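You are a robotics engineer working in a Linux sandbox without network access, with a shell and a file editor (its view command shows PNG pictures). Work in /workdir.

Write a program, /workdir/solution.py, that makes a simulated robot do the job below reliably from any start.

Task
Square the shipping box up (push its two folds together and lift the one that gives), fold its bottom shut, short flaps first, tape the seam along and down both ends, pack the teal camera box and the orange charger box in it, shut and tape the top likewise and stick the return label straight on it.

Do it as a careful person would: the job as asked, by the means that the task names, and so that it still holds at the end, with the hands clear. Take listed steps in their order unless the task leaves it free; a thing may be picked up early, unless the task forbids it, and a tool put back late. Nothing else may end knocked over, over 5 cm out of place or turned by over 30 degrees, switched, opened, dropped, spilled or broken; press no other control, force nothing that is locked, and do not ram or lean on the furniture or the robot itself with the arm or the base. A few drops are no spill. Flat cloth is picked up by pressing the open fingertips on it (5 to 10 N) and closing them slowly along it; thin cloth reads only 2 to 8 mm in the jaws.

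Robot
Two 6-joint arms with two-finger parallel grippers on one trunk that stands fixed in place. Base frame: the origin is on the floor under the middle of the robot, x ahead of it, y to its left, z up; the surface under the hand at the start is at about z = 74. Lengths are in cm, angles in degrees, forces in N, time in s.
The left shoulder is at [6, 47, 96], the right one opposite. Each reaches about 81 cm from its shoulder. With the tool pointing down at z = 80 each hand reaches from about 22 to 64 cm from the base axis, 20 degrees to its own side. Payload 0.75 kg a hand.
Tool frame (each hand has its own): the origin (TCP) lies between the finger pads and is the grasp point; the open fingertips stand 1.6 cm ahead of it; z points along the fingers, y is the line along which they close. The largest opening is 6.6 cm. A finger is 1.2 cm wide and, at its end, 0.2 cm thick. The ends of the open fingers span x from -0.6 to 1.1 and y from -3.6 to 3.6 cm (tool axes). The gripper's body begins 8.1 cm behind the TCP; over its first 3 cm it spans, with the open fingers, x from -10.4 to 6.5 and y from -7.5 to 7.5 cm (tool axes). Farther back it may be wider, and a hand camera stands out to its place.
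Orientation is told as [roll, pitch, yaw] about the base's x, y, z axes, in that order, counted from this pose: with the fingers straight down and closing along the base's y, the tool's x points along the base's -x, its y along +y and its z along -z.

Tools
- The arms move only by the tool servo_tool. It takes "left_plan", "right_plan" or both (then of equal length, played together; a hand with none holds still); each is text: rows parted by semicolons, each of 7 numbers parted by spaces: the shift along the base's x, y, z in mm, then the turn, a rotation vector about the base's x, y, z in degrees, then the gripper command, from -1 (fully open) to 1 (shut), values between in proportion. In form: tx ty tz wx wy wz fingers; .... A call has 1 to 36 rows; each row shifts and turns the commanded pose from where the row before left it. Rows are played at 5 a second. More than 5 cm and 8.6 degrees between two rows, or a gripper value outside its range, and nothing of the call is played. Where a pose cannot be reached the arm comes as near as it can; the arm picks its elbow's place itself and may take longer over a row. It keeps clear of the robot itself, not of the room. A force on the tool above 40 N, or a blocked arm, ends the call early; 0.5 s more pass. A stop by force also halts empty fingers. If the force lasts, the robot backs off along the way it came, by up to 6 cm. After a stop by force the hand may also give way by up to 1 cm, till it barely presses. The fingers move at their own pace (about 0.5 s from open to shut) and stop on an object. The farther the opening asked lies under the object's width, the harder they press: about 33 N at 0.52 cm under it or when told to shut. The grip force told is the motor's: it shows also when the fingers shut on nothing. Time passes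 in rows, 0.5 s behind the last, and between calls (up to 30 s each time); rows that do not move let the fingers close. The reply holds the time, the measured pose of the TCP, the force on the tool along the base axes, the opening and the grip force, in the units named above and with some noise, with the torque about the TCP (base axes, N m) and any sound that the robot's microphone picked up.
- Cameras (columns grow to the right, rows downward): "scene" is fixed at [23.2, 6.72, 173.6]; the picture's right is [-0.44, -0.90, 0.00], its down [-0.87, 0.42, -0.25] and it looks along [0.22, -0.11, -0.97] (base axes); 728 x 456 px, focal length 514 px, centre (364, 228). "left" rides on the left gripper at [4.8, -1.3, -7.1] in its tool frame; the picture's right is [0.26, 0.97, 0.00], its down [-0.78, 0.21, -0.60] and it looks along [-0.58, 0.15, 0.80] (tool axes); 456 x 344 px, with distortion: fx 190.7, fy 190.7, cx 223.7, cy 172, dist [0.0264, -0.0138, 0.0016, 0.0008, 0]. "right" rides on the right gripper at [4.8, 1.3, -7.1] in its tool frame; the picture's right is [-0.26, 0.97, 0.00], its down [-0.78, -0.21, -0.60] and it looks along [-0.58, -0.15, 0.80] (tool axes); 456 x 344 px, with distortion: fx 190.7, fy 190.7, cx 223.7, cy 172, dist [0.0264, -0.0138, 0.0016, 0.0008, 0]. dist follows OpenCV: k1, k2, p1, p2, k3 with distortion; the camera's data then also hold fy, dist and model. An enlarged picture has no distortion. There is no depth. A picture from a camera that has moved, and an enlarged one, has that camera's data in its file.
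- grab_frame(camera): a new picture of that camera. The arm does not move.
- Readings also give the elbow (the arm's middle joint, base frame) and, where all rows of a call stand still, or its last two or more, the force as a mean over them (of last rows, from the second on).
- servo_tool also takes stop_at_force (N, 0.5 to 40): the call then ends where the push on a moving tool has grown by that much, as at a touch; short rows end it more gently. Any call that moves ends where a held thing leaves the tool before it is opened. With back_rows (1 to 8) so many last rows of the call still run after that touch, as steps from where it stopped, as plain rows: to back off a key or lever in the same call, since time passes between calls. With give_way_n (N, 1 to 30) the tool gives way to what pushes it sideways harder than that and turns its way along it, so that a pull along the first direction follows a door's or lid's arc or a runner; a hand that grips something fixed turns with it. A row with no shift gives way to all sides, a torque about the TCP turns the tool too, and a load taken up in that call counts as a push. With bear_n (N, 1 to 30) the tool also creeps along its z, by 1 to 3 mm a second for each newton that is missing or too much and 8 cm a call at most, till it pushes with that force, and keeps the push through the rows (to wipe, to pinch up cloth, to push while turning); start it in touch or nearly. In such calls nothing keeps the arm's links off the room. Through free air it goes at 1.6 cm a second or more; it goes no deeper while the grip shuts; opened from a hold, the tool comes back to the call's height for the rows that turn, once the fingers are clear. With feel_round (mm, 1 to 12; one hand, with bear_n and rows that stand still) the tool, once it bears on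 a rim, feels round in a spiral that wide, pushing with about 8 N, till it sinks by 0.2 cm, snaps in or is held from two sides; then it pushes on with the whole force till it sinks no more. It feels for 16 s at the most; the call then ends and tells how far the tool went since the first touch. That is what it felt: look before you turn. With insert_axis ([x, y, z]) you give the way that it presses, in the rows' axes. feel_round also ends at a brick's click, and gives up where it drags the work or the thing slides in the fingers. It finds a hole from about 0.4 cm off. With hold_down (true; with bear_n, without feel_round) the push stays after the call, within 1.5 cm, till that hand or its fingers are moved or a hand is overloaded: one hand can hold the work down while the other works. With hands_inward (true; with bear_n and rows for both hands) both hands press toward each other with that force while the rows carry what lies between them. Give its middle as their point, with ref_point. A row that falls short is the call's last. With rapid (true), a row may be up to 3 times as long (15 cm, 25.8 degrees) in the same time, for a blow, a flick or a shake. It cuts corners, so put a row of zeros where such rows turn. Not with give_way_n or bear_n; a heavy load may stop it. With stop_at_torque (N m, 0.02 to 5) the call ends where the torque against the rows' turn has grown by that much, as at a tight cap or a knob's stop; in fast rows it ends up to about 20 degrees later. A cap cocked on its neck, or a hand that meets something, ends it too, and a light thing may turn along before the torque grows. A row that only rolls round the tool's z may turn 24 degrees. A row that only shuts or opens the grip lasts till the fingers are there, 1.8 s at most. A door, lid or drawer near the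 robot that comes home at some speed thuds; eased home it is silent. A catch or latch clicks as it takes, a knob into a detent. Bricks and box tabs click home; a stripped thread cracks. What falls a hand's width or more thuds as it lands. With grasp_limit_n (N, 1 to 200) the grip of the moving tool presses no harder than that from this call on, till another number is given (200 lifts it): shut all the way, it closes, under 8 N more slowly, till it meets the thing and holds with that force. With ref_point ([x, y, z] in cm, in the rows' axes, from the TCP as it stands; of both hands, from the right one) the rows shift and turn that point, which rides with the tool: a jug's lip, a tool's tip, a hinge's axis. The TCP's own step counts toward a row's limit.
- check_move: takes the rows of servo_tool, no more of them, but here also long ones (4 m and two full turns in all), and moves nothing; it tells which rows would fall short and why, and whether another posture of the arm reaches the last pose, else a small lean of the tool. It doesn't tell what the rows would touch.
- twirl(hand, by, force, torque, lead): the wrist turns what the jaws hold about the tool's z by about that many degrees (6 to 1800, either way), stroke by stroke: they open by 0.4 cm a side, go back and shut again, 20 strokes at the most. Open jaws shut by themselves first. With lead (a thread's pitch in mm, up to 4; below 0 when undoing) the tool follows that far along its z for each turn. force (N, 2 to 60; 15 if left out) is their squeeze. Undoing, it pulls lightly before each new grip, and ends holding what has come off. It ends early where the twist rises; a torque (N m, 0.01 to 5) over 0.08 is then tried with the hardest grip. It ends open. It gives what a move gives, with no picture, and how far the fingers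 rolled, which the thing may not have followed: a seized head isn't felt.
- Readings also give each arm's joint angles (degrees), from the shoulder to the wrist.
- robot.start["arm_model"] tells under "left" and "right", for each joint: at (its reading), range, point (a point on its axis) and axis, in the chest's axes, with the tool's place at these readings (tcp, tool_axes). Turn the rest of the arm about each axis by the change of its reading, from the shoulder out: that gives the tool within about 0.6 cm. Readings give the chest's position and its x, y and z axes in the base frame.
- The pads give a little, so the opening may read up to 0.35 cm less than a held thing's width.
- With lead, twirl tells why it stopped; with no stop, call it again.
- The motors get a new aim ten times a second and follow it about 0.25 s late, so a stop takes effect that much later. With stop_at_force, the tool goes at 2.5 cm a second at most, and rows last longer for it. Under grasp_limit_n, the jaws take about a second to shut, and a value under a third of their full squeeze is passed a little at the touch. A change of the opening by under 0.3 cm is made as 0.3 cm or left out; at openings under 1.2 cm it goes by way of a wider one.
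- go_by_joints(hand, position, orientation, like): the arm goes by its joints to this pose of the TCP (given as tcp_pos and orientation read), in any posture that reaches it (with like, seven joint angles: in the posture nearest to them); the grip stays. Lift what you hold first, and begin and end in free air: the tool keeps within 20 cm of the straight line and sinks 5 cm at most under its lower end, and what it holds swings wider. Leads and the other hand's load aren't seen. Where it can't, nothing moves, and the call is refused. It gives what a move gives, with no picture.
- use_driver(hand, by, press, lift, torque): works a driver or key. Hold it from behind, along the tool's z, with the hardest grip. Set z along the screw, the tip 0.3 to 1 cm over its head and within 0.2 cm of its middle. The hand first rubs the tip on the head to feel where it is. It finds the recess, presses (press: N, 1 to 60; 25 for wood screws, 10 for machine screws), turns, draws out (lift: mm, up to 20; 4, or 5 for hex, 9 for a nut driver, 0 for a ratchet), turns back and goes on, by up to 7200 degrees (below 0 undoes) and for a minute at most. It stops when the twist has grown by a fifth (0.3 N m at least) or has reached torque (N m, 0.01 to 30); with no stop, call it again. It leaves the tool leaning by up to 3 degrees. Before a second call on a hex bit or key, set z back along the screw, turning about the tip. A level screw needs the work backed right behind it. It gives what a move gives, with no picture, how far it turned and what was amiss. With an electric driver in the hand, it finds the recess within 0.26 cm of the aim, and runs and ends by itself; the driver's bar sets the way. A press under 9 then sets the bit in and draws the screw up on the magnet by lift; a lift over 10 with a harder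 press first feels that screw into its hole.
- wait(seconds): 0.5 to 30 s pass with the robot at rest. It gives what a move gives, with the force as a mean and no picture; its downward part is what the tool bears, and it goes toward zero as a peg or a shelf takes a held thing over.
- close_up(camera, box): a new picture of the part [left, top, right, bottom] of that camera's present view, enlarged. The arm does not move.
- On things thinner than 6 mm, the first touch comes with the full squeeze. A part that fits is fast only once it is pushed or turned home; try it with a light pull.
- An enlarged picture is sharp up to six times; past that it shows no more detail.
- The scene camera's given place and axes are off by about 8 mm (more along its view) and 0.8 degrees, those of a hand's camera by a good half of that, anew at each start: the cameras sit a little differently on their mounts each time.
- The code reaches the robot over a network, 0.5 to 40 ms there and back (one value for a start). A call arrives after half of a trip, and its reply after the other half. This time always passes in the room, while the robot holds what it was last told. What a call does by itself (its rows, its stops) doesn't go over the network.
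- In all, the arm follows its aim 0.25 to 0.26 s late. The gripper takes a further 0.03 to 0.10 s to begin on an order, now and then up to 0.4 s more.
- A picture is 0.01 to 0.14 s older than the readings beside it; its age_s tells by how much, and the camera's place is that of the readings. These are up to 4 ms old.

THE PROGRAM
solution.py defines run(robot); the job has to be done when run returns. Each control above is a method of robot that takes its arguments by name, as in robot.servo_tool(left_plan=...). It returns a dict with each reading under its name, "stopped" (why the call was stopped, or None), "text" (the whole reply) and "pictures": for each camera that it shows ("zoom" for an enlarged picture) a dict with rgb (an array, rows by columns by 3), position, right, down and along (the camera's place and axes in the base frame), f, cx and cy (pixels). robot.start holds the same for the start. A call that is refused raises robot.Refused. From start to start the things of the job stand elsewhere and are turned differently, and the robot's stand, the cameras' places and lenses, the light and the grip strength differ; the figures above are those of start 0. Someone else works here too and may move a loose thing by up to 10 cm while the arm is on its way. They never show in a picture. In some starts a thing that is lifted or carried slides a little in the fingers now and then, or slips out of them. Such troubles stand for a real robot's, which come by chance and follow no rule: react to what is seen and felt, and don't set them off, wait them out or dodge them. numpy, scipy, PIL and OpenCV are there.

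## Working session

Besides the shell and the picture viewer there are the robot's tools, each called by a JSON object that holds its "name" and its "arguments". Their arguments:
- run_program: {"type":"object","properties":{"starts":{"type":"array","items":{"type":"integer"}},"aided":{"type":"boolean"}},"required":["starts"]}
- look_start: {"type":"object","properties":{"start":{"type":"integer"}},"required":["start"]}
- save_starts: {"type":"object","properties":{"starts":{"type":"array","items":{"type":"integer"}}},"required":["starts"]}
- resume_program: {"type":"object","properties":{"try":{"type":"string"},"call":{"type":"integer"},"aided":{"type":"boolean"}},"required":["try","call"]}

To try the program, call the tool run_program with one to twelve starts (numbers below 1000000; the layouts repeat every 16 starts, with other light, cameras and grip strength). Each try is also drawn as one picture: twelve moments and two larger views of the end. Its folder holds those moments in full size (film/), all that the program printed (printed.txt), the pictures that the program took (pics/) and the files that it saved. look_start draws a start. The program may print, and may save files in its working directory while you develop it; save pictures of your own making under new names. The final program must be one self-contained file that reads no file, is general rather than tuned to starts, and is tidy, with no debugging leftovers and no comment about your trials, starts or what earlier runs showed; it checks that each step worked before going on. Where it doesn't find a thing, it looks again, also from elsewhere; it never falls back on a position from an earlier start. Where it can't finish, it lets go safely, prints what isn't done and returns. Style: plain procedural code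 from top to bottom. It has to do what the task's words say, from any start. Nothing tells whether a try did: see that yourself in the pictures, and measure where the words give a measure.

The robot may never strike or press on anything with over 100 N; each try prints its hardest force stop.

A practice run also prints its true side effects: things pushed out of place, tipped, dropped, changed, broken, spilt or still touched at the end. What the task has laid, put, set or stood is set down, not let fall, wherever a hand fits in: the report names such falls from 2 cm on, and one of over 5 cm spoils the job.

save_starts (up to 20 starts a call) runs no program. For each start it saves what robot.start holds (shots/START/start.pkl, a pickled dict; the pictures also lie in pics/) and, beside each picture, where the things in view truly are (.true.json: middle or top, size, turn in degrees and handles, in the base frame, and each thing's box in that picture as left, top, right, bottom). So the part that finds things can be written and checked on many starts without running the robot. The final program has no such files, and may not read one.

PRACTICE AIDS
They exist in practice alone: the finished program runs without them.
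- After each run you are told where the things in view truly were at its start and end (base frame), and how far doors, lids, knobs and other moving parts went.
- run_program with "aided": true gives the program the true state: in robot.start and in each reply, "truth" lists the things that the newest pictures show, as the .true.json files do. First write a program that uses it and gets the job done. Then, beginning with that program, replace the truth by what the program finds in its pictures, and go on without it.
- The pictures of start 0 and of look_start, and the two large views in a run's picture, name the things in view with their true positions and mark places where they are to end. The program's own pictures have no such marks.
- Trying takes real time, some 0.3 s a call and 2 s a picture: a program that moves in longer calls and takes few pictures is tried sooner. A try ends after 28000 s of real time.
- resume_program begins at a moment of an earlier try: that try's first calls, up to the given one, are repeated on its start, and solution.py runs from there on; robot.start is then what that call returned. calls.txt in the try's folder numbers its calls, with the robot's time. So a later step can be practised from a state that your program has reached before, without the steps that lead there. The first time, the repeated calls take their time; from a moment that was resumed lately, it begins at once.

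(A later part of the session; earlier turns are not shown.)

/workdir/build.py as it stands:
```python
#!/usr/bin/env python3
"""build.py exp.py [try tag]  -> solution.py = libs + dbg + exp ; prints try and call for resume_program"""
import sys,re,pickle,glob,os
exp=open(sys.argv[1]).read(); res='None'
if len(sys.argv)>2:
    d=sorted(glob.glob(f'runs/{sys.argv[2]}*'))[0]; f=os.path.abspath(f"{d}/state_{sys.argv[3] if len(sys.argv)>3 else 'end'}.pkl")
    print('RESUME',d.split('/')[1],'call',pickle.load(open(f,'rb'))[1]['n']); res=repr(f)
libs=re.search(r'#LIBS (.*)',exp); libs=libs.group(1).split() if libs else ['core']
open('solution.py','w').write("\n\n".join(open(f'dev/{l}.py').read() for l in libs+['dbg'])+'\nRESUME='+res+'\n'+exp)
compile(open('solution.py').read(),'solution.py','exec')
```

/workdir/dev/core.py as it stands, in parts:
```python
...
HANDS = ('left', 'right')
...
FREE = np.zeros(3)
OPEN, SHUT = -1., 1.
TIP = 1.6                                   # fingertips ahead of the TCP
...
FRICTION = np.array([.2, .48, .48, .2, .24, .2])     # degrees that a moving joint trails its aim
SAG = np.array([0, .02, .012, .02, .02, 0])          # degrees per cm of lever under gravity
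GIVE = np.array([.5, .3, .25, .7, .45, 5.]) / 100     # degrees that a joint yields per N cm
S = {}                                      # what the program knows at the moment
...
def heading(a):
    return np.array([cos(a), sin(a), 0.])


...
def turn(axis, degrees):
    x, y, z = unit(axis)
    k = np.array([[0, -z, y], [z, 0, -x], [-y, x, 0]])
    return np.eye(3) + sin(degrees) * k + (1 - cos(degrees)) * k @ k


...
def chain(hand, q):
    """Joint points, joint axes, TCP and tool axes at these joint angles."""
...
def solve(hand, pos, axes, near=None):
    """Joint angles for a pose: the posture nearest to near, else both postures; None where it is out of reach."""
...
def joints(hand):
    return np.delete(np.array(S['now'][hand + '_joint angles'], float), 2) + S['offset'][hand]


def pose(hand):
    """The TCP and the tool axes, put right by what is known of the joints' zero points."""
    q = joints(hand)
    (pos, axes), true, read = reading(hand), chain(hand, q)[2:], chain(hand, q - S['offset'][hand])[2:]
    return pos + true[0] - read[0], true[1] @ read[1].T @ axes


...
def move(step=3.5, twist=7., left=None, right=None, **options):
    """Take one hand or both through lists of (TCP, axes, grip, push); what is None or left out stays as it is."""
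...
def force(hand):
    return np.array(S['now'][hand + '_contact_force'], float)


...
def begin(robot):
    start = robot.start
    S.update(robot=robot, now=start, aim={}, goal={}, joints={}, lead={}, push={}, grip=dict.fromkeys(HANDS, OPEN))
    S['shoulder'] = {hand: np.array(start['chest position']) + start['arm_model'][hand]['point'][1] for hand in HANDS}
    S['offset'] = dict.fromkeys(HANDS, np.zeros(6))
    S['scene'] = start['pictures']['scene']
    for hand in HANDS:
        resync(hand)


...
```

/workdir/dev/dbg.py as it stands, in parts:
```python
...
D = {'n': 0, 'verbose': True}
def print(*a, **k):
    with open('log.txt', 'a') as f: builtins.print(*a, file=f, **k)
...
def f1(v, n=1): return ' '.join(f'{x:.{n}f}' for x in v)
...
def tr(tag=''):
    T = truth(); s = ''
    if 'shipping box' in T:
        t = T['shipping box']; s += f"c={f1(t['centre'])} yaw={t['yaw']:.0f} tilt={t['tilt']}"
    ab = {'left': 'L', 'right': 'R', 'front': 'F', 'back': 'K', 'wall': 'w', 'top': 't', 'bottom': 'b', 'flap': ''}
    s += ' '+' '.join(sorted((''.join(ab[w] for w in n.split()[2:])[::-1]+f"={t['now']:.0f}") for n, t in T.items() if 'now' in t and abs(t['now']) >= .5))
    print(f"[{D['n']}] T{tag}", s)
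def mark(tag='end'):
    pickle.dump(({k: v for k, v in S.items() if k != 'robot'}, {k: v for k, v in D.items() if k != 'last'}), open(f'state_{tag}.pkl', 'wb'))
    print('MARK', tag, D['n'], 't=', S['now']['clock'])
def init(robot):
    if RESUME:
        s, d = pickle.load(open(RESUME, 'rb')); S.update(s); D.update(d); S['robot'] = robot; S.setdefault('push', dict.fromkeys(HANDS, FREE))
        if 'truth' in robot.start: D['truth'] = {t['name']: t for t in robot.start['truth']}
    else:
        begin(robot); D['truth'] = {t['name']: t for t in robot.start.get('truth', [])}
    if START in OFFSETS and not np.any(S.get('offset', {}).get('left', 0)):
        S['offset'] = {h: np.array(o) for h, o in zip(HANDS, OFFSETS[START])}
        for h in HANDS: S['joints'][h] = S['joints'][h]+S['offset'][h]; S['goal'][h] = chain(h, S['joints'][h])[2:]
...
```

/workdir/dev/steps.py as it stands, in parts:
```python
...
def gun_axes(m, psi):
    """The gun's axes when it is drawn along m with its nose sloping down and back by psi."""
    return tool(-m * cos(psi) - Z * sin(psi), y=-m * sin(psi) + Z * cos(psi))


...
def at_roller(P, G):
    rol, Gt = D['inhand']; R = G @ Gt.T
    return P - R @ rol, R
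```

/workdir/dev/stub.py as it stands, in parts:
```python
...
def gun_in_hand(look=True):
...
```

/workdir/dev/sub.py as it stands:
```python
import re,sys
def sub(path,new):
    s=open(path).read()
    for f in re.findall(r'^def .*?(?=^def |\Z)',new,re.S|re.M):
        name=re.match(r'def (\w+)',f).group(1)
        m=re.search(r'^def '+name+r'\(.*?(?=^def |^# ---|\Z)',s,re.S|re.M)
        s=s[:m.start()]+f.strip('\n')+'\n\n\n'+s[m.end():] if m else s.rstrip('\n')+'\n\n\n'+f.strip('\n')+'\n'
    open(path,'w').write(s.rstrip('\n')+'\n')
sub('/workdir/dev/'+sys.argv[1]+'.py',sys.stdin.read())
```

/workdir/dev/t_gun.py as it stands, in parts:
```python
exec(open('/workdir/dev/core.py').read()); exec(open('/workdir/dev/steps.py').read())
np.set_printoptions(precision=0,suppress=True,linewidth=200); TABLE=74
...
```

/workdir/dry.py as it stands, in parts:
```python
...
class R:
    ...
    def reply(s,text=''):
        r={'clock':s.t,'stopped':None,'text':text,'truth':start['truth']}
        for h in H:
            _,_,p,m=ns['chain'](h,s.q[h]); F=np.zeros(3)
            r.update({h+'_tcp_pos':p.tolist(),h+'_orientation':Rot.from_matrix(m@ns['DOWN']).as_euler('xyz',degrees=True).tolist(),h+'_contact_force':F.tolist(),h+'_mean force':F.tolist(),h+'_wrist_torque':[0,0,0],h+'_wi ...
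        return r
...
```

View /workdir/pics/m.png

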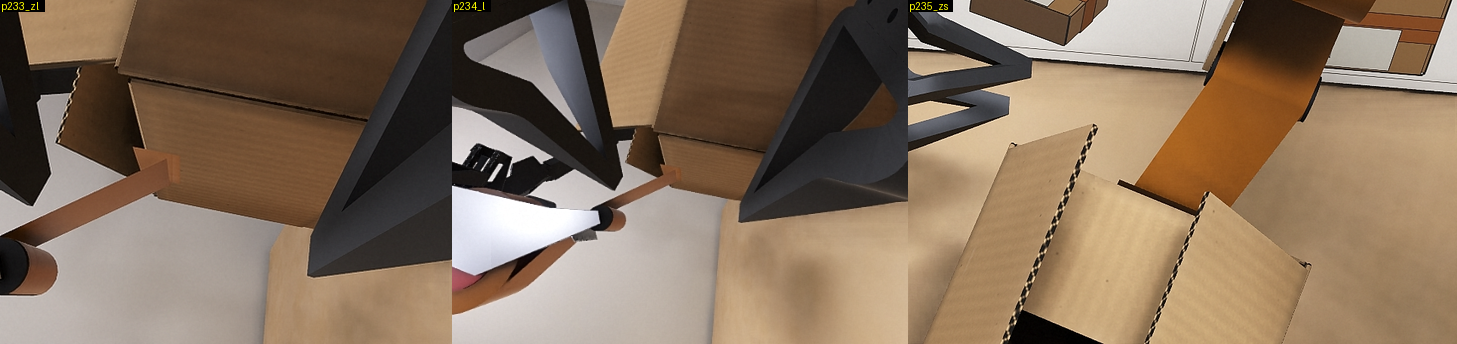

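```bash
cd /workdir
sed -i 's/GIVE = np.array(\[.5, .3, .25, .7, .45, 5.\])/GIVE = np.array([.5, .27, .21, .7, .45, 5.])/' dev/core.py
python3 dev/sub.py core <<'E'
def aim_for(hand, pos, axes, push):
    """The command that brings a soft arm to this pose and makes it push there with this force."""
    last = S['joints'][hand]
    q = solve(hand, pos, axes, last)
    if q is None:
        return pos, axes
    points, joint_axes, tcp, m = chain(hand, q)
    weight, middle, nose = S['load'][hand]
    own, load, levers = (np.cross(joint_axes, tcp + m @ at - points) for at in (FREE, middle, nose))
    change = q - last + .3 * GIVE * (levers @ (push - S['push'][hand]))
    S['joints'][hand], S['push'][hand] = q, push
    S['lead'][hand] = np.clip(S['lead'][hand] + 3 * change, -FRICTION, FRICTION)
    return chain(hand, q - S['offset'][hand] + S['lead'][hand] + SAG * own[:, 2] + GIVE * (levers @ push + weight * load[:, 2]))[2:]
E
python3 - <<'E'
s=open('dev/core.py').read()
s=s.replace("    S['scene'] = start","    S['load'] = dict.fromkeys(HANDS, EMPTY)\n    S['scene'] = start")
s=s.replace("OPEN, SHUT = -1., 1.","EMPTY = (0., FREE, FREE)                    # a hand's load: its weight, its middle and the point that it pushes with\nOPEN, SHUT = -1., 1.")
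open('dev/core.py','w').write(s)
s=open('dev/dbg.py').read()
s=s.replace("S.setdefault('push', dict.fromkeys(HANDS, FREE))","S.setdefault('load', dict.fromkeys(HANDS, EMPTY))")
open('dev/dbg.py','w').write(s)
E
cat > dev/e31.py <<'E'
#LIBS core stub steps
def peek(c,m,tag=''):
    T=S['now']['right_wrist_torque']; lag=joints('right')-S['joints']['right']
    keep = D['inhand']; rol,G=gun_in_hand(); D['inhand'] = keep
    p,R=pose('right'); P=p+R@rol-c; print('     ',tag,'s,v,z =', f1([P@m,P@np.cross(m,Z),P[2]]), 'lag', f1(lag), 'Tz=%.2f'%(T@R[:,2]), 'psi=%.0f'%math.degrees(math.atan2(-(R@G)[2,2],-(R@G)[:,2]@m)), 'tilt', f1([(R@G)[:,0]@m*57,(R@G)[2,0]*57]))
def exp(robot):
    init(robot)
    c, m = np.array([42.35, -7.25, 74]), heading(163)
    P = lambda s, z: c + s*m + z*Z
    S['load']['right']=(5.5, turn(Y,-65)@[0,1.7,6.5], D['inhand'][0])
    G=gun_axes(m,80)
    move(right=[at_roller(P(-15, 13), G),at_roller(P(-13.2, 13), G)], step=.5); peek(c,m); mark('wall')
    for F in (2,3,4,5,6,8):
        r=move(right=[(*at_roller(P(-12.65, 13), G),None,F*m),at_roller(P(-12.65, 14.5), G)], step=.4); peek(c,m,F)
        if r.get('heard'): break
        move(right=[at_roller(P(-12.65, 13), G)], step=.4)
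    tr(); mark('pressed')
E
python3 build.py dev/e31.py 056 beside && python3 dry.py 3 | grep -v -e tips -e unseen -e '^    '
```

```text
RESUME 056_start3 call 197
MARK wall 199 t= 2.5
MARK pressed 217 t= 19.49999999999998

dry t= 19
```

{"name": "resume_program", "arguments": {"try": "056_start3", "call": 197, "aided": true}}

```text
start 3: the program ran to its end; ended at 375 s after 19 calls; force stops 0; side effects: parcel back bottom is still touched; parcel front bottom is still touched; tape gun is still touched; picture: runs/059_start3/film.png
truly, at the start (base frame, cm): shipping box middle [41.5, 0.0, 74.2], turned -70.0 degrees; teal camera box middle [47.2, 26.9, 76.1], turned -158.0 degrees; shipping box inside top [37.3, -1.5, 82.3], turned -70.0 degrees; orange charger box middle [33.0, 24.6, 75.7], turned 14.0 degrees; return label middle [61.4, 30.5, 81.5], turned -112.0 degrees; shipping box left bottom flap middle [32.3, -0.1, 74.8], turned to 0.0 degrees (shut 90.0, open 0.0); shipping box front bottom flap middle [32.9, -3.1, 74.2], turned to 0.0 degrees (shut 90.0, open 0.0); shipping box left wall middle [40.5, 2.8, 74.8], turned to 2.0 degrees (shut 90.0, open 0.0); shipping box back bottom flap middle [38.3, -18.2, 75.1], turned to 0.0 degrees (shut 90.0, open 0.0); shipping box back wall middle [46.9, -15.1, 75.1], turned to 178.0 degrees (shut 90.0, open 0.0); shipping box left top flap middle [48.7, 5.8, 74.8], turned to 0.0 degrees (shut 90.0, open 0.0); shipping box front top flap middle [50.1, 3.0, 74.2], turned to 0.0 degrees (shut 90.0, open 0.0); shipping box back top flap middle [55.5, -12.0, 75.1], turned to 0.0 degrees (shut 90.0, open 0.0); label feeder middle [63.8, 29.5, 77.7], turned -112.0 degrees
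truly, at the end (base frame, cm): shipping box middle [39.9, -15.1, 87.1], turned -17.0 degrees; teal camera box middle [47.1, 27.0, 76.1], turned -159.0 degrees; shipping box inside top [42.4, -7.3, 91.6], turned -17.0 degrees; orange charger box middle [33.0, 24.6, 75.7], turned 14.0 degrees; return label middle [61.4, 30.5, 81.5], turned -112.0 degrees; shipping box left bottom flap middle [35.5, -5.1, 91.0], turned to 101.4 degrees (shut 90.0, open 0.0); shipping box back bottom flap middle [43.5, -3.4, 92.3], turned to 88.2 degrees (shut 90.0, open 0.0); shipping box left wall middle [31.6, -4.0, 87.1], turned to 90.4 degrees (shut 90.0, open 0.0); shipping box front bottom flap middle [41.1, -11.3, 92.1], turned to 91.1 degrees (shut 90.0, open 0.0); red tape gun middle [56.6, -11.4, 102.8], turned -12.0 degrees; shipping box right bottom flap middle [49.2, -9.5, 90.8], turned to 104.4 degrees (shut 90.0, open 0.0); shipping box left top flap middle [31.7, -3.9, 78.4], turned to -0.0 degrees (shut 90.0, open 0.0); shipping box right wall middle [53.0, -10.6, 87.1], turned to 90.4 degrees (shut 90.0, open 0.0); shipping box right top flap middle [53.0, -10.6, 78.4], turned to 0.0 degrees (shut 90.0, open 0.0); shipping box leaflet middle [77.7, -13.2, 87.3], turned -90.0 degrees
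truly, parts that move: shipping box left bottom flap turns from 90 (shut) to 0 (open) degrees: 0 at the start, 0 to 101.4 on the way, 101.4 at the end; shipping box front bottom flap turns from 90 (shut) to 0 (open) degrees: 0 at the start, 0 to 91.1 on the way, 91.1 at the end; shipping box left wall turns from 90 (shut) to 0 (open) degrees: 2 at the start, 2 to 90.4 on the way, 90.4 at the end; shipping box back bottom flap turns from 90 (shut) to 0 (open) degrees: 0 at the start, 0 to 88.2 on the way, 88.2 at the end; shipping box back wall turns from 90 (shut) to 0 (open) degrees: 178 at the start, 178 to 178 on the way, 178 at the end; shipping box left top flap turns from 90 (shut) to 0 (open) degrees: 0 at the start, 0 to 0 on the way, -0 at the end; shipping box front top flap turns from 90 (shut) to 0 (open) degrees: 0 at the start, 0 to 0 on the way, 0 at the end; shipping box back top flap turns from 90 (shut) to 0 (open) degrees: 0 at the start, 0 to 0 on the way, 0 at the end
```

```bash
cd /workdir && ./l 059 160
```

```text
== 059_start3
[199] gun phi=-65 pry=0 h=3.0 -0.5 -0.4 roller=55.1 -10.9 86.7 w=2.17 F=19 6 -4
       s,v,z = -13.3 0.2 12.7 lag 0.3 0.4 -0.3 -0.1 -0.1 -0.0 Tz=0.03 psi=80 tilt 0.2 0.4
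MARK wall 199 t= 358.4
[201] gun phi=-65 pry=0 h=3.0 -0.5 -0.5 roller=54.6 -10.5 88.3 w=2.17 F=5 2 -11
      2 s,v,z = -12.7 0.5 14.3 lag 0.1 0.4 -0.2 0.4 -0.1 -0.2 Tz=-0.03 psi=80 tilt 0.1 1.0
[204] gun phi=-65 pry=1 h=3.0 -0.5 -0.4 roller=54.5 -10.7 88.3 w=2.17 F=6 2 -10
      3 s,v,z = -12.6 0.3 14.3 lag 0.2 0.4 -0.3 -0.1 -0.0 0.7 Tz=-0.22 psi=80 tilt 0.0 0.5
[207] gun phi=-66 pry=1 h=3.0 -0.6 -0.4 roller=54.7 -10.7 88.3 w=2.17 F=6 1 -10
      4 s,v,z = -12.8 0.3 14.3 lag 0.3 0.3 -0.2 0.2 -0.0 0.6 Tz=-0.25 psi=79 tilt 0.0 0.7
[210] gun phi=-65 pry=1 h=3.0 -0.5 -0.4 roller=54.5 -10.6 88.4 w=2.17 F=7 1 -10
      5 s,v,z = -12.6 0.3 14.4 lag 0.3 0.3 -0.4 -0.3 -0.0 1.8 Tz=-0.37 psi=80 tilt -0.4 0.6
[213] gun phi=-65 pry=2 h=2.9 -0.6 -0.4 roller=54.6 -10.4 88.3 w=2.18 F=6 0 -10
      6 s,v,z = -12.6 0.5 14.3 lag 0.3 0.2 -0.1 0.3 0.3 1.4 Tz=-0.45 psi=79 tilt 0.1 1.3
[215] >> heard: rip
[216] gun phi=-65 pry=4 h=2.9 -0.6 -0.4 roller=54.6 -10.5 88.1 w=2.22 F=8 -0 -10
      8 s,v,z = -12.7 0.5 14.1 lag 0.4 0.2 0.3 0.5 0.3 2.5 Tz=-0.66 psi=79 tilt -0.3 1.0
[216] T c=39.9 -15.1 87.1 yaw=-17 tilt=90 bF=91 bK=88 bL=101 bR=104 wL=90
MARK pressed 216 t= 375.0
```

```bash
cd /workdir && wc -l dev/*.py && cat dev/core.py
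```

```text
  331 dev/core.py
  119 dev/dbg.py
   17 dev/e1.py
   15 dev/e10.py
   26 dev/e11.py
   18 dev/e12.py
   35 dev/e13.py
   10 dev/e14.py
   50 dev/e15.py
   17 dev/e16.py
   11 dev/e17.py
   20 dev/e18.py
    9 dev/e19.py
   15 dev/e2.py
    6 dev/e20.py
    4 dev/e21.py
   16 dev/e22.py
    4 dev/e23.py
    4 dev/e24.py
   17 dev/e25.py
   39 dev/e26.py
    7 dev/e27.py
    5 dev/e28.py
   18 dev/e29.py
   24 dev/e3.py
    8 dev/e30.py
   17 dev/e31.py
   15 dev/e4.py
   18 dev/e5.py
   17 dev/e6.py
   19 dev/e7.py
   21 dev/e8.py
   19 dev/e9.py
  187 dev/lib0.py
   15 dev/ov.py
  267 dev/steps.py
   29 dev/stub.py
    9 dev/sub.py
   73 dev/t_cal.py
   19 dev/t_cal2.py
   20 dev/t_fit.py
    8 dev/t_fk.py
   33 dev/t_gun.py
   22 dev/t_lay.py
   28 dev/t_reach.py
   11 dev/t_stiff.py
   13 dev/t_top.py
   33 dev/truecam.py
 1738 total
import math

import cv2
import numpy as np
from scipy import ndimage, optimize
from scipy.spatial.transform import Rotation

HANDS = ('left', 'right')
SIDE = {'left': 1, 'right': -1}
X, Y, Z = np.eye(3)
DOWN = np.diag([-1., 1., -1.])
FREE = np.zeros(3)
EMPTY = (0., FREE, FREE)                    # a hand's load: its weight, its middle and the point that it pushes with
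OPEN, SHUT = -1., 1.
TIP = 1.6                                   # fingertips ahead of the TCP
UPPER, FORE, WRIST, CRANK = 30.585, 30., 20., 11.23
LOWEST = np.array([-175, -104, 2, -175, -105, -175.])
HIGHEST = np.array([175, 70, 178, 175, 126, 175.])
HOME = np.array([15., -19., 102.])                   # shoulder and elbow angles of an arm held high at its side
FRICTION = np.array([.2, .48, .48, .2, .24, .2])     # degrees that a moving joint trails its aim
SAG = np.array([0, .02, .012, .02, .02, 0])          # degrees per cm of lever under gravity
GIVE = np.array([.5, .27, .21, .7, .45, 5.]) / 100     # degrees that a joint yields per N cm
S = {}                                      # what the program knows at the moment


# ---------------------------------------------------------------- geometry

def sin(a):
    return np.sin(np.radians(a))


def cos(a):
    return np.cos(np.radians(a))


def unit(v):
    return np.array(v, float) / np.linalg.norm(v)


def wrap(a, period=360.):
    return (a + period / 2) % period - period / 2


def heading(a):
    return np.array([cos(a), sin(a), 0.])


def bearing(v):
    return math.degrees(math.atan2(v[1], v[0]))


def turn(axis, degrees):
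    x, y, z = unit(axis)
    k = np.array([[0, -z, y], [z, 0, -x], [-y, x, 0]])
    return np.eye(3) + sin(degrees) * k + (1 - cos(degrees)) * k @ k


def turn_between(a, b):
    return Rotation.from_matrix(b @ a.T).as_rotvec(degrees=True)


def tool(z, x=None, y=None):
    """Tool axes with the fingers along z, and the tool's x or y as near as can be to the one given."""
    z = unit(z)
    if x is None:
        x = np.cross(y, z)
    x = unit(x - z * (np.array(x) @ z))
    return np.column_stack([x, np.cross(z, x), z])


def at_tip(point, axes):
    return np.array(point, float) - TIP * axes[:, 2]


def gap(width):
    return 1 - 2 * width / 6.6


# ---------------------------------------------------------------- arms

def chain(hand, q):
    """Joint points, joint axes, TCP and tool axes at these joint angles."""
    s = SIDE[hand]
    shoulder = S['shoulder'][hand]
    m = turn(Z, -s * q[0])
    axes = [-s * Z, m[:, 1], m[:, 1]]
    elbow = shoulder + UPPER * m @ [sin(q[1] + CRANK), 0, cos(q[1] + CRANK)]
    m = m @ turn(Y, q[1] + q[2])
    axes.append(-s * m[:, 2])
    wrist = elbow + FORE * m[:, 2]
    m = m @ turn(Z, -s * q[3])
    axes.append(m[:, 1])
    m = m @ turn(Y, q[4])
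    axes.append(-s * m[:, 2])
    m = m @ turn(Z, -s * q[5])
    return np.array([shoulder, shoulder, elbow, wrist, wrist, wrist]), np.array(axes), wrist + WRIST * m[:, 2], m


def solve(hand, pos, axes, near=None):
    """Joint angles for a pose: the posture nearest to near, else both postures; None where it is out of reach."""
    s = SIDE[hand]
    d = pos - WRIST * axes[:, 2] - S['shoulder'][hand]
    reach = np.linalg.norm(d)
    if reach > UPPER + FORE - .1:
        return None
    slope = math.degrees(math.acos(d[2] / reach))
    q1 = slope - CRANK - math.degrees(math.acos((UPPER ** 2 + reach ** 2 - FORE ** 2) / (2 * UPPER * reach)))
    q2 = slope - q1 + math.degrees(math.acos((FORE ** 2 + reach ** 2 - UPPER ** 2) / (2 * FORE * reach)))
    m = (turn(Z, bearing(d)) @ turn(Y, q1 + q2)).T @ axes
    q3, q4, q5 = -s * bearing(m[:, 2]), math.degrees(math.acos(np.clip(m[2, 2], -1, 1))), -s * bearing([-m[2, 0], m[2, 1]])
    both = np.array([[-s * bearing(d), q1, q2, q3, q4, q5], [-s * bearing(d), q1, q2, wrap(q3 + 180), -q4, wrap(q5 + 180)]])
    if near is None:
        return both
    both = near + wrap(both - near)
    return both[np.abs(both - near).sum(1).argmin()]


def slack(q):
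    """How many degrees the joints stay from their ends."""
    return -99. if q is None else min((q - LOWEST).min(), (HIGHEST - q).min(), q[2] - 14)


def between(a, b, part):
    return a[0] + (b[0] - a[0]) * part, Rotation.from_rotvec(turn_between(a[1], b[1]) * part, degrees=True).as_matrix() @ a[1]


def trace(hand, poses, q):
    """The least slack of the joints on the way through these poses, beginning in posture q."""
    least = slack(q)
    for a, b in zip(poses, poses[1:]):
        count = 1 + int(max(np.linalg.norm(b[0] - a[0]) / 3, np.linalg.norm(turn_between(a[1], b[1])) / 8))
        for k in range(count):
            q, last = solve(hand, *between(a, b, (k + 1) / count), q), q
            if q is None:
                return -99.
            least = min(least, slack(q), 45 - np.abs(q - last).max())
    return least


def posture(hand, poses):
    """The posture at the first of these poses from which the arm gets through them best, and its slack."""
    both = solve(hand, *poses[0][:2])
    if both is None:
        return None, -99.
    slacks = [trace(hand, poses, q) for q in both]
    best = np.argmax([min(least, 12) - .01 * np.abs(q - S['joints'][hand]).sum() for q, least in zip(both, slacks)])
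    return both[best], slacks[best]


def leaning(hand, tip, axes):
    """These tool axes, leant toward the shoulder as far as it takes to bring the fingertips to tip."""
    about = np.cross(tip - S['shoulder'][hand], Z)
    for angle in range(0, 70, 2):
        leant = turn(about, angle) @ axes
        if posture(hand, [(at_tip(tip, leant), leant)])[1] > 3:
            return leant
    return axes


def joints(hand):
    return np.delete(np.array(S['now'][hand + '_joint angles'], float), 2) + S['offset'][hand]


def pose(hand):
    """The TCP and the tool axes, put right by what is known of the joints' zero points."""
    q = joints(hand)
    (pos, axes), true, read = reading(hand), chain(hand, q)[2:], chain(hand, q - S['offset'][hand])[2:]
    return pos + true[0] - read[0], true[1] @ read[1].T @ axes


def call(name, **arguments):
    reply = getattr(S['robot'], name)(**arguments)
    if 'left_tcp_pos' in reply:
        S['now'] = reply
    return reply


def aim_for(hand, pos, axes, push):
    """The command that brings a soft arm to this pose and makes it push there with this force."""
    last = S['joints'][hand]
    q = solve(hand, pos, axes, last)
    if q is None:
        return pos, axes
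    points, joint_axes, tcp, m = chain(hand, q)
    weight, middle, nose = S['load'][hand]
    own, load, levers = (np.cross(joint_axes, tcp + m @ at - points) for at in (FREE, middle, nose))
    change = q - last + .3 * GIVE * (levers @ (push - S['push'][hand]))
    S['joints'][hand], S['push'][hand] = q, push
    S['lead'][hand] = np.clip(S['lead'][hand] + 3 * change, -FRICTION, FRICTION)
    return chain(hand, q - S['offset'][hand] + S['lead'][hand] + SAG * own[:, 2] + GIVE * (levers @ push + weight * load[:, 2]))[2:]


def resync(hand):
    """After a stop the commanded pose is the one that is read."""
    S['aim'][hand], S['goal'][hand], S['joints'][hand] = reading(hand), pose(hand), joints(hand)
    S['lead'][hand], S['push'][hand] = np.zeros(6), FREE


def row_to(hand, pos, axes, grip, push):
    aim = aim_for(hand, pos, axes, push)
    shift, twist = aim[0] - S['aim'][hand][0], turn_between(S['aim'][hand][1], aim[1])
    part = min(1., 4.95 / max(np.linalg.norm(shift), 1e-9), 8.5 / max(np.linalg.norm(twist), 1e-9))
    S['aim'][hand] = (S['aim'][hand][0] + part * shift,
                      Rotation.from_rotvec(part * twist, degrees=True).as_matrix() @ S['aim'][hand][1])
    S['goal'][hand], S['grip'][hand] = (pos, axes), grip
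    return ' '.join('%.3f' % v for v in (*(10 * part * shift), *(part * twist), grip))


def move(step=3.5, twist=7., left=None, right=None, **options):
    """Take one hand or both through lists of (TCP, axes, grip, push); what is None or left out stays as it is."""
    ways = {hand: way for hand, way in zip(HANDS, (left, right)) if way}
    last = {hand: (*S['goal'][hand], S['grip'][hand], S['push'][hand]) for hand in ways}
    rows = []
    for i in range(max(len(way) for way in ways.values())):
        ends, count = {}, 1
        for hand, way in ways.items():
            given = (*way[min(i, len(way) - 1)], None, None, None)
            ends[hand] = [old if new is None else new for old, new in zip(last[hand], given)]
            count = max(count, np.linalg.norm(ends[hand][0] - last[hand][0]) / step,
                        np.linalg.norm(turn_between(last[hand][1], ends[hand][1])) / twist,
                        np.linalg.norm(ends[hand][3] - last[hand][3]) / 4)
        count = math.ceil(count - 1e-6)
        for k in range(1, count + 1):
            rows.append({hand: (*between(last[hand], end, k / count), end[2], last[hand][3] + (end[3] - last[hand][3]) * k / count)
                         for hand, end in ends.items()})
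        last = ends
    for first in range(0, len(rows), 36):
        reply = call('servo_tool', **{hand + '_plan': ';'.join(row_to(hand, *row[hand]) for row in rows[first:first + 36])
                                      for hand in ways}, **options)
        if reply['stopped'] or 'out of reach' in reply['text']:
            for hand in ways:
                resync(hand)
            break
    return reply


def go(hand, pos=None, axes=None, grip=None, push=None, **options):
    return move(**{hand: [(pos, axes, grip, push)]}, **options)


def shift(hand, by, **options):
    return go(hand, S['goal'][hand][0] + by, **options)


def set_grip(hand, grip, rows=3, **options):
    return move(**{hand: [(None, None, grip)] * rows}, **options)


def force(hand):
    return np.array(S['now'][hand + '_contact_force'], float)


def touch(hand, way=-Z, reach=4., step=.25):
    """Feel along this way in short steps till the hand is held up; gives the TCP there, or None."""
    behind, borne = [], []
    for _ in range(int(reach / step)):
        stopped = shift(hand, step * way)['stopped']
        behind.append((S['goal'][hand][0] - pose(hand)[0]) @ way)
        borne.append(-force(hand) @ way)
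        if stopped or borne[-1] > 20 or (behind[-1] - min(behind) > .25 and borne[-1] > max(min(borne) + 4, 10)):
            go(hand, S['goal'][hand][0] - way * behind[-1])
            return S['goal'][hand][0]
    return None


def swing(hand, q):
    """At the high place, turn the wrist to these angles; where it has to flip, it goes straight through its stretched pose."""
    for _ in range(3):
        twist, bend, roll = S['joints'][hand][3:]
        if bend * q[4] < 0 or abs(twist - q[3]) > 60:
            glide(**{hand: np.append(HOME, (twist, math.copysign(35, bend), roll))})
            glide(**{hand: np.append(HOME, (twist, math.copysign(35, q[4]), roll))})
            glide(**{hand: np.append(HOME, (q[3], math.copysign(35, q[4]), q[5]))})
        glide(**{hand: np.append(HOME, q[3:])})
        if np.abs(joints(hand) - S['joints'][hand]).max() < 25:
            return
        print('swing again', hand, joints(hand), S['joints'][hand])
        resync(hand)


def begin(robot):
    start = robot.start
    S.update(robot=robot, now=start, aim={}, goal={}, joints={}, lead={}, push={}, grip=dict.fromkeys(HANDS, OPEN))
    S['shoulder'] = {hand: np.array(start['chest position']) + start['arm_model'][hand]['point'][1] for hand in HANDS}
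    S['offset'] = dict.fromkeys(HANDS, np.zeros(6))
    S['load'] = dict.fromkeys(HANDS, EMPTY)
    S['scene'] = start['pictures']['scene']
    for hand in HANDS:
        resync(hand)


def glide(**targets):
    """Take the arms to these joint angles, each joint turning evenly."""
    count = max(math.ceil(np.abs(q - S['joints'][hand]).max() / 12) for hand, q in targets.items())
    ways = {hand: [chain(hand, S['joints'][hand] + (q - S['joints'][hand]) * (k + 1) / count)[2:] for k in range(count)]
            for hand, q in targets.items() if np.abs(q - S['joints'][hand]).max() > 1}
    if ways:
        move(**ways, step=4.5, twist=8)


def park(*hands):
    glide(**{hand: np.append(HOME, S['joints'][hand][3:]) for hand in hands})


def ready(**ways):
    """By way of the high place at their sides, bring hands to the first of these poses, in the posture that suits the rest."""
    postures = {hand: posture(hand, way)[0] for hand, way in ways.items()}
    park(*ways)
    for hand, q in postures.items():
        swing(hand, q)
    glide(**postures)


def reading(hand):
    """The TCP and the tool axes as they are read."""
    now = S['now']
    return (np.array(now[hand + '_tcp_pos'], float),
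            Rotation.from_euler('xyz', now[hand + '_orientation'], degrees=True).as_matrix() @ DOWN)


def plough(hand, poses, most=12., close=.8):
    """Go through these poses against something that resists, pushing the harder the farther the hand stays behind."""
    for pos, axes in poses:
        for _ in range(4):
            points, joint_axes, tcp, _ = chain(hand, S['joints'][hand])
            levers = np.cross(joint_axes, tcp - points)
            softness = levers.T @ (np.radians(GIVE)[:, None] * levers) + .1 * np.eye(3)
            push = S['push'][hand] + np.linalg.solve(softness, S['goal'][hand][0] - pose(hand)[0])
            go(hand, pos, axes, push=push * min(1, most / np.linalg.norm(push)), step=1.)
            if np.linalg.norm(pos - pose(hand)[0]) < close:
                break
```

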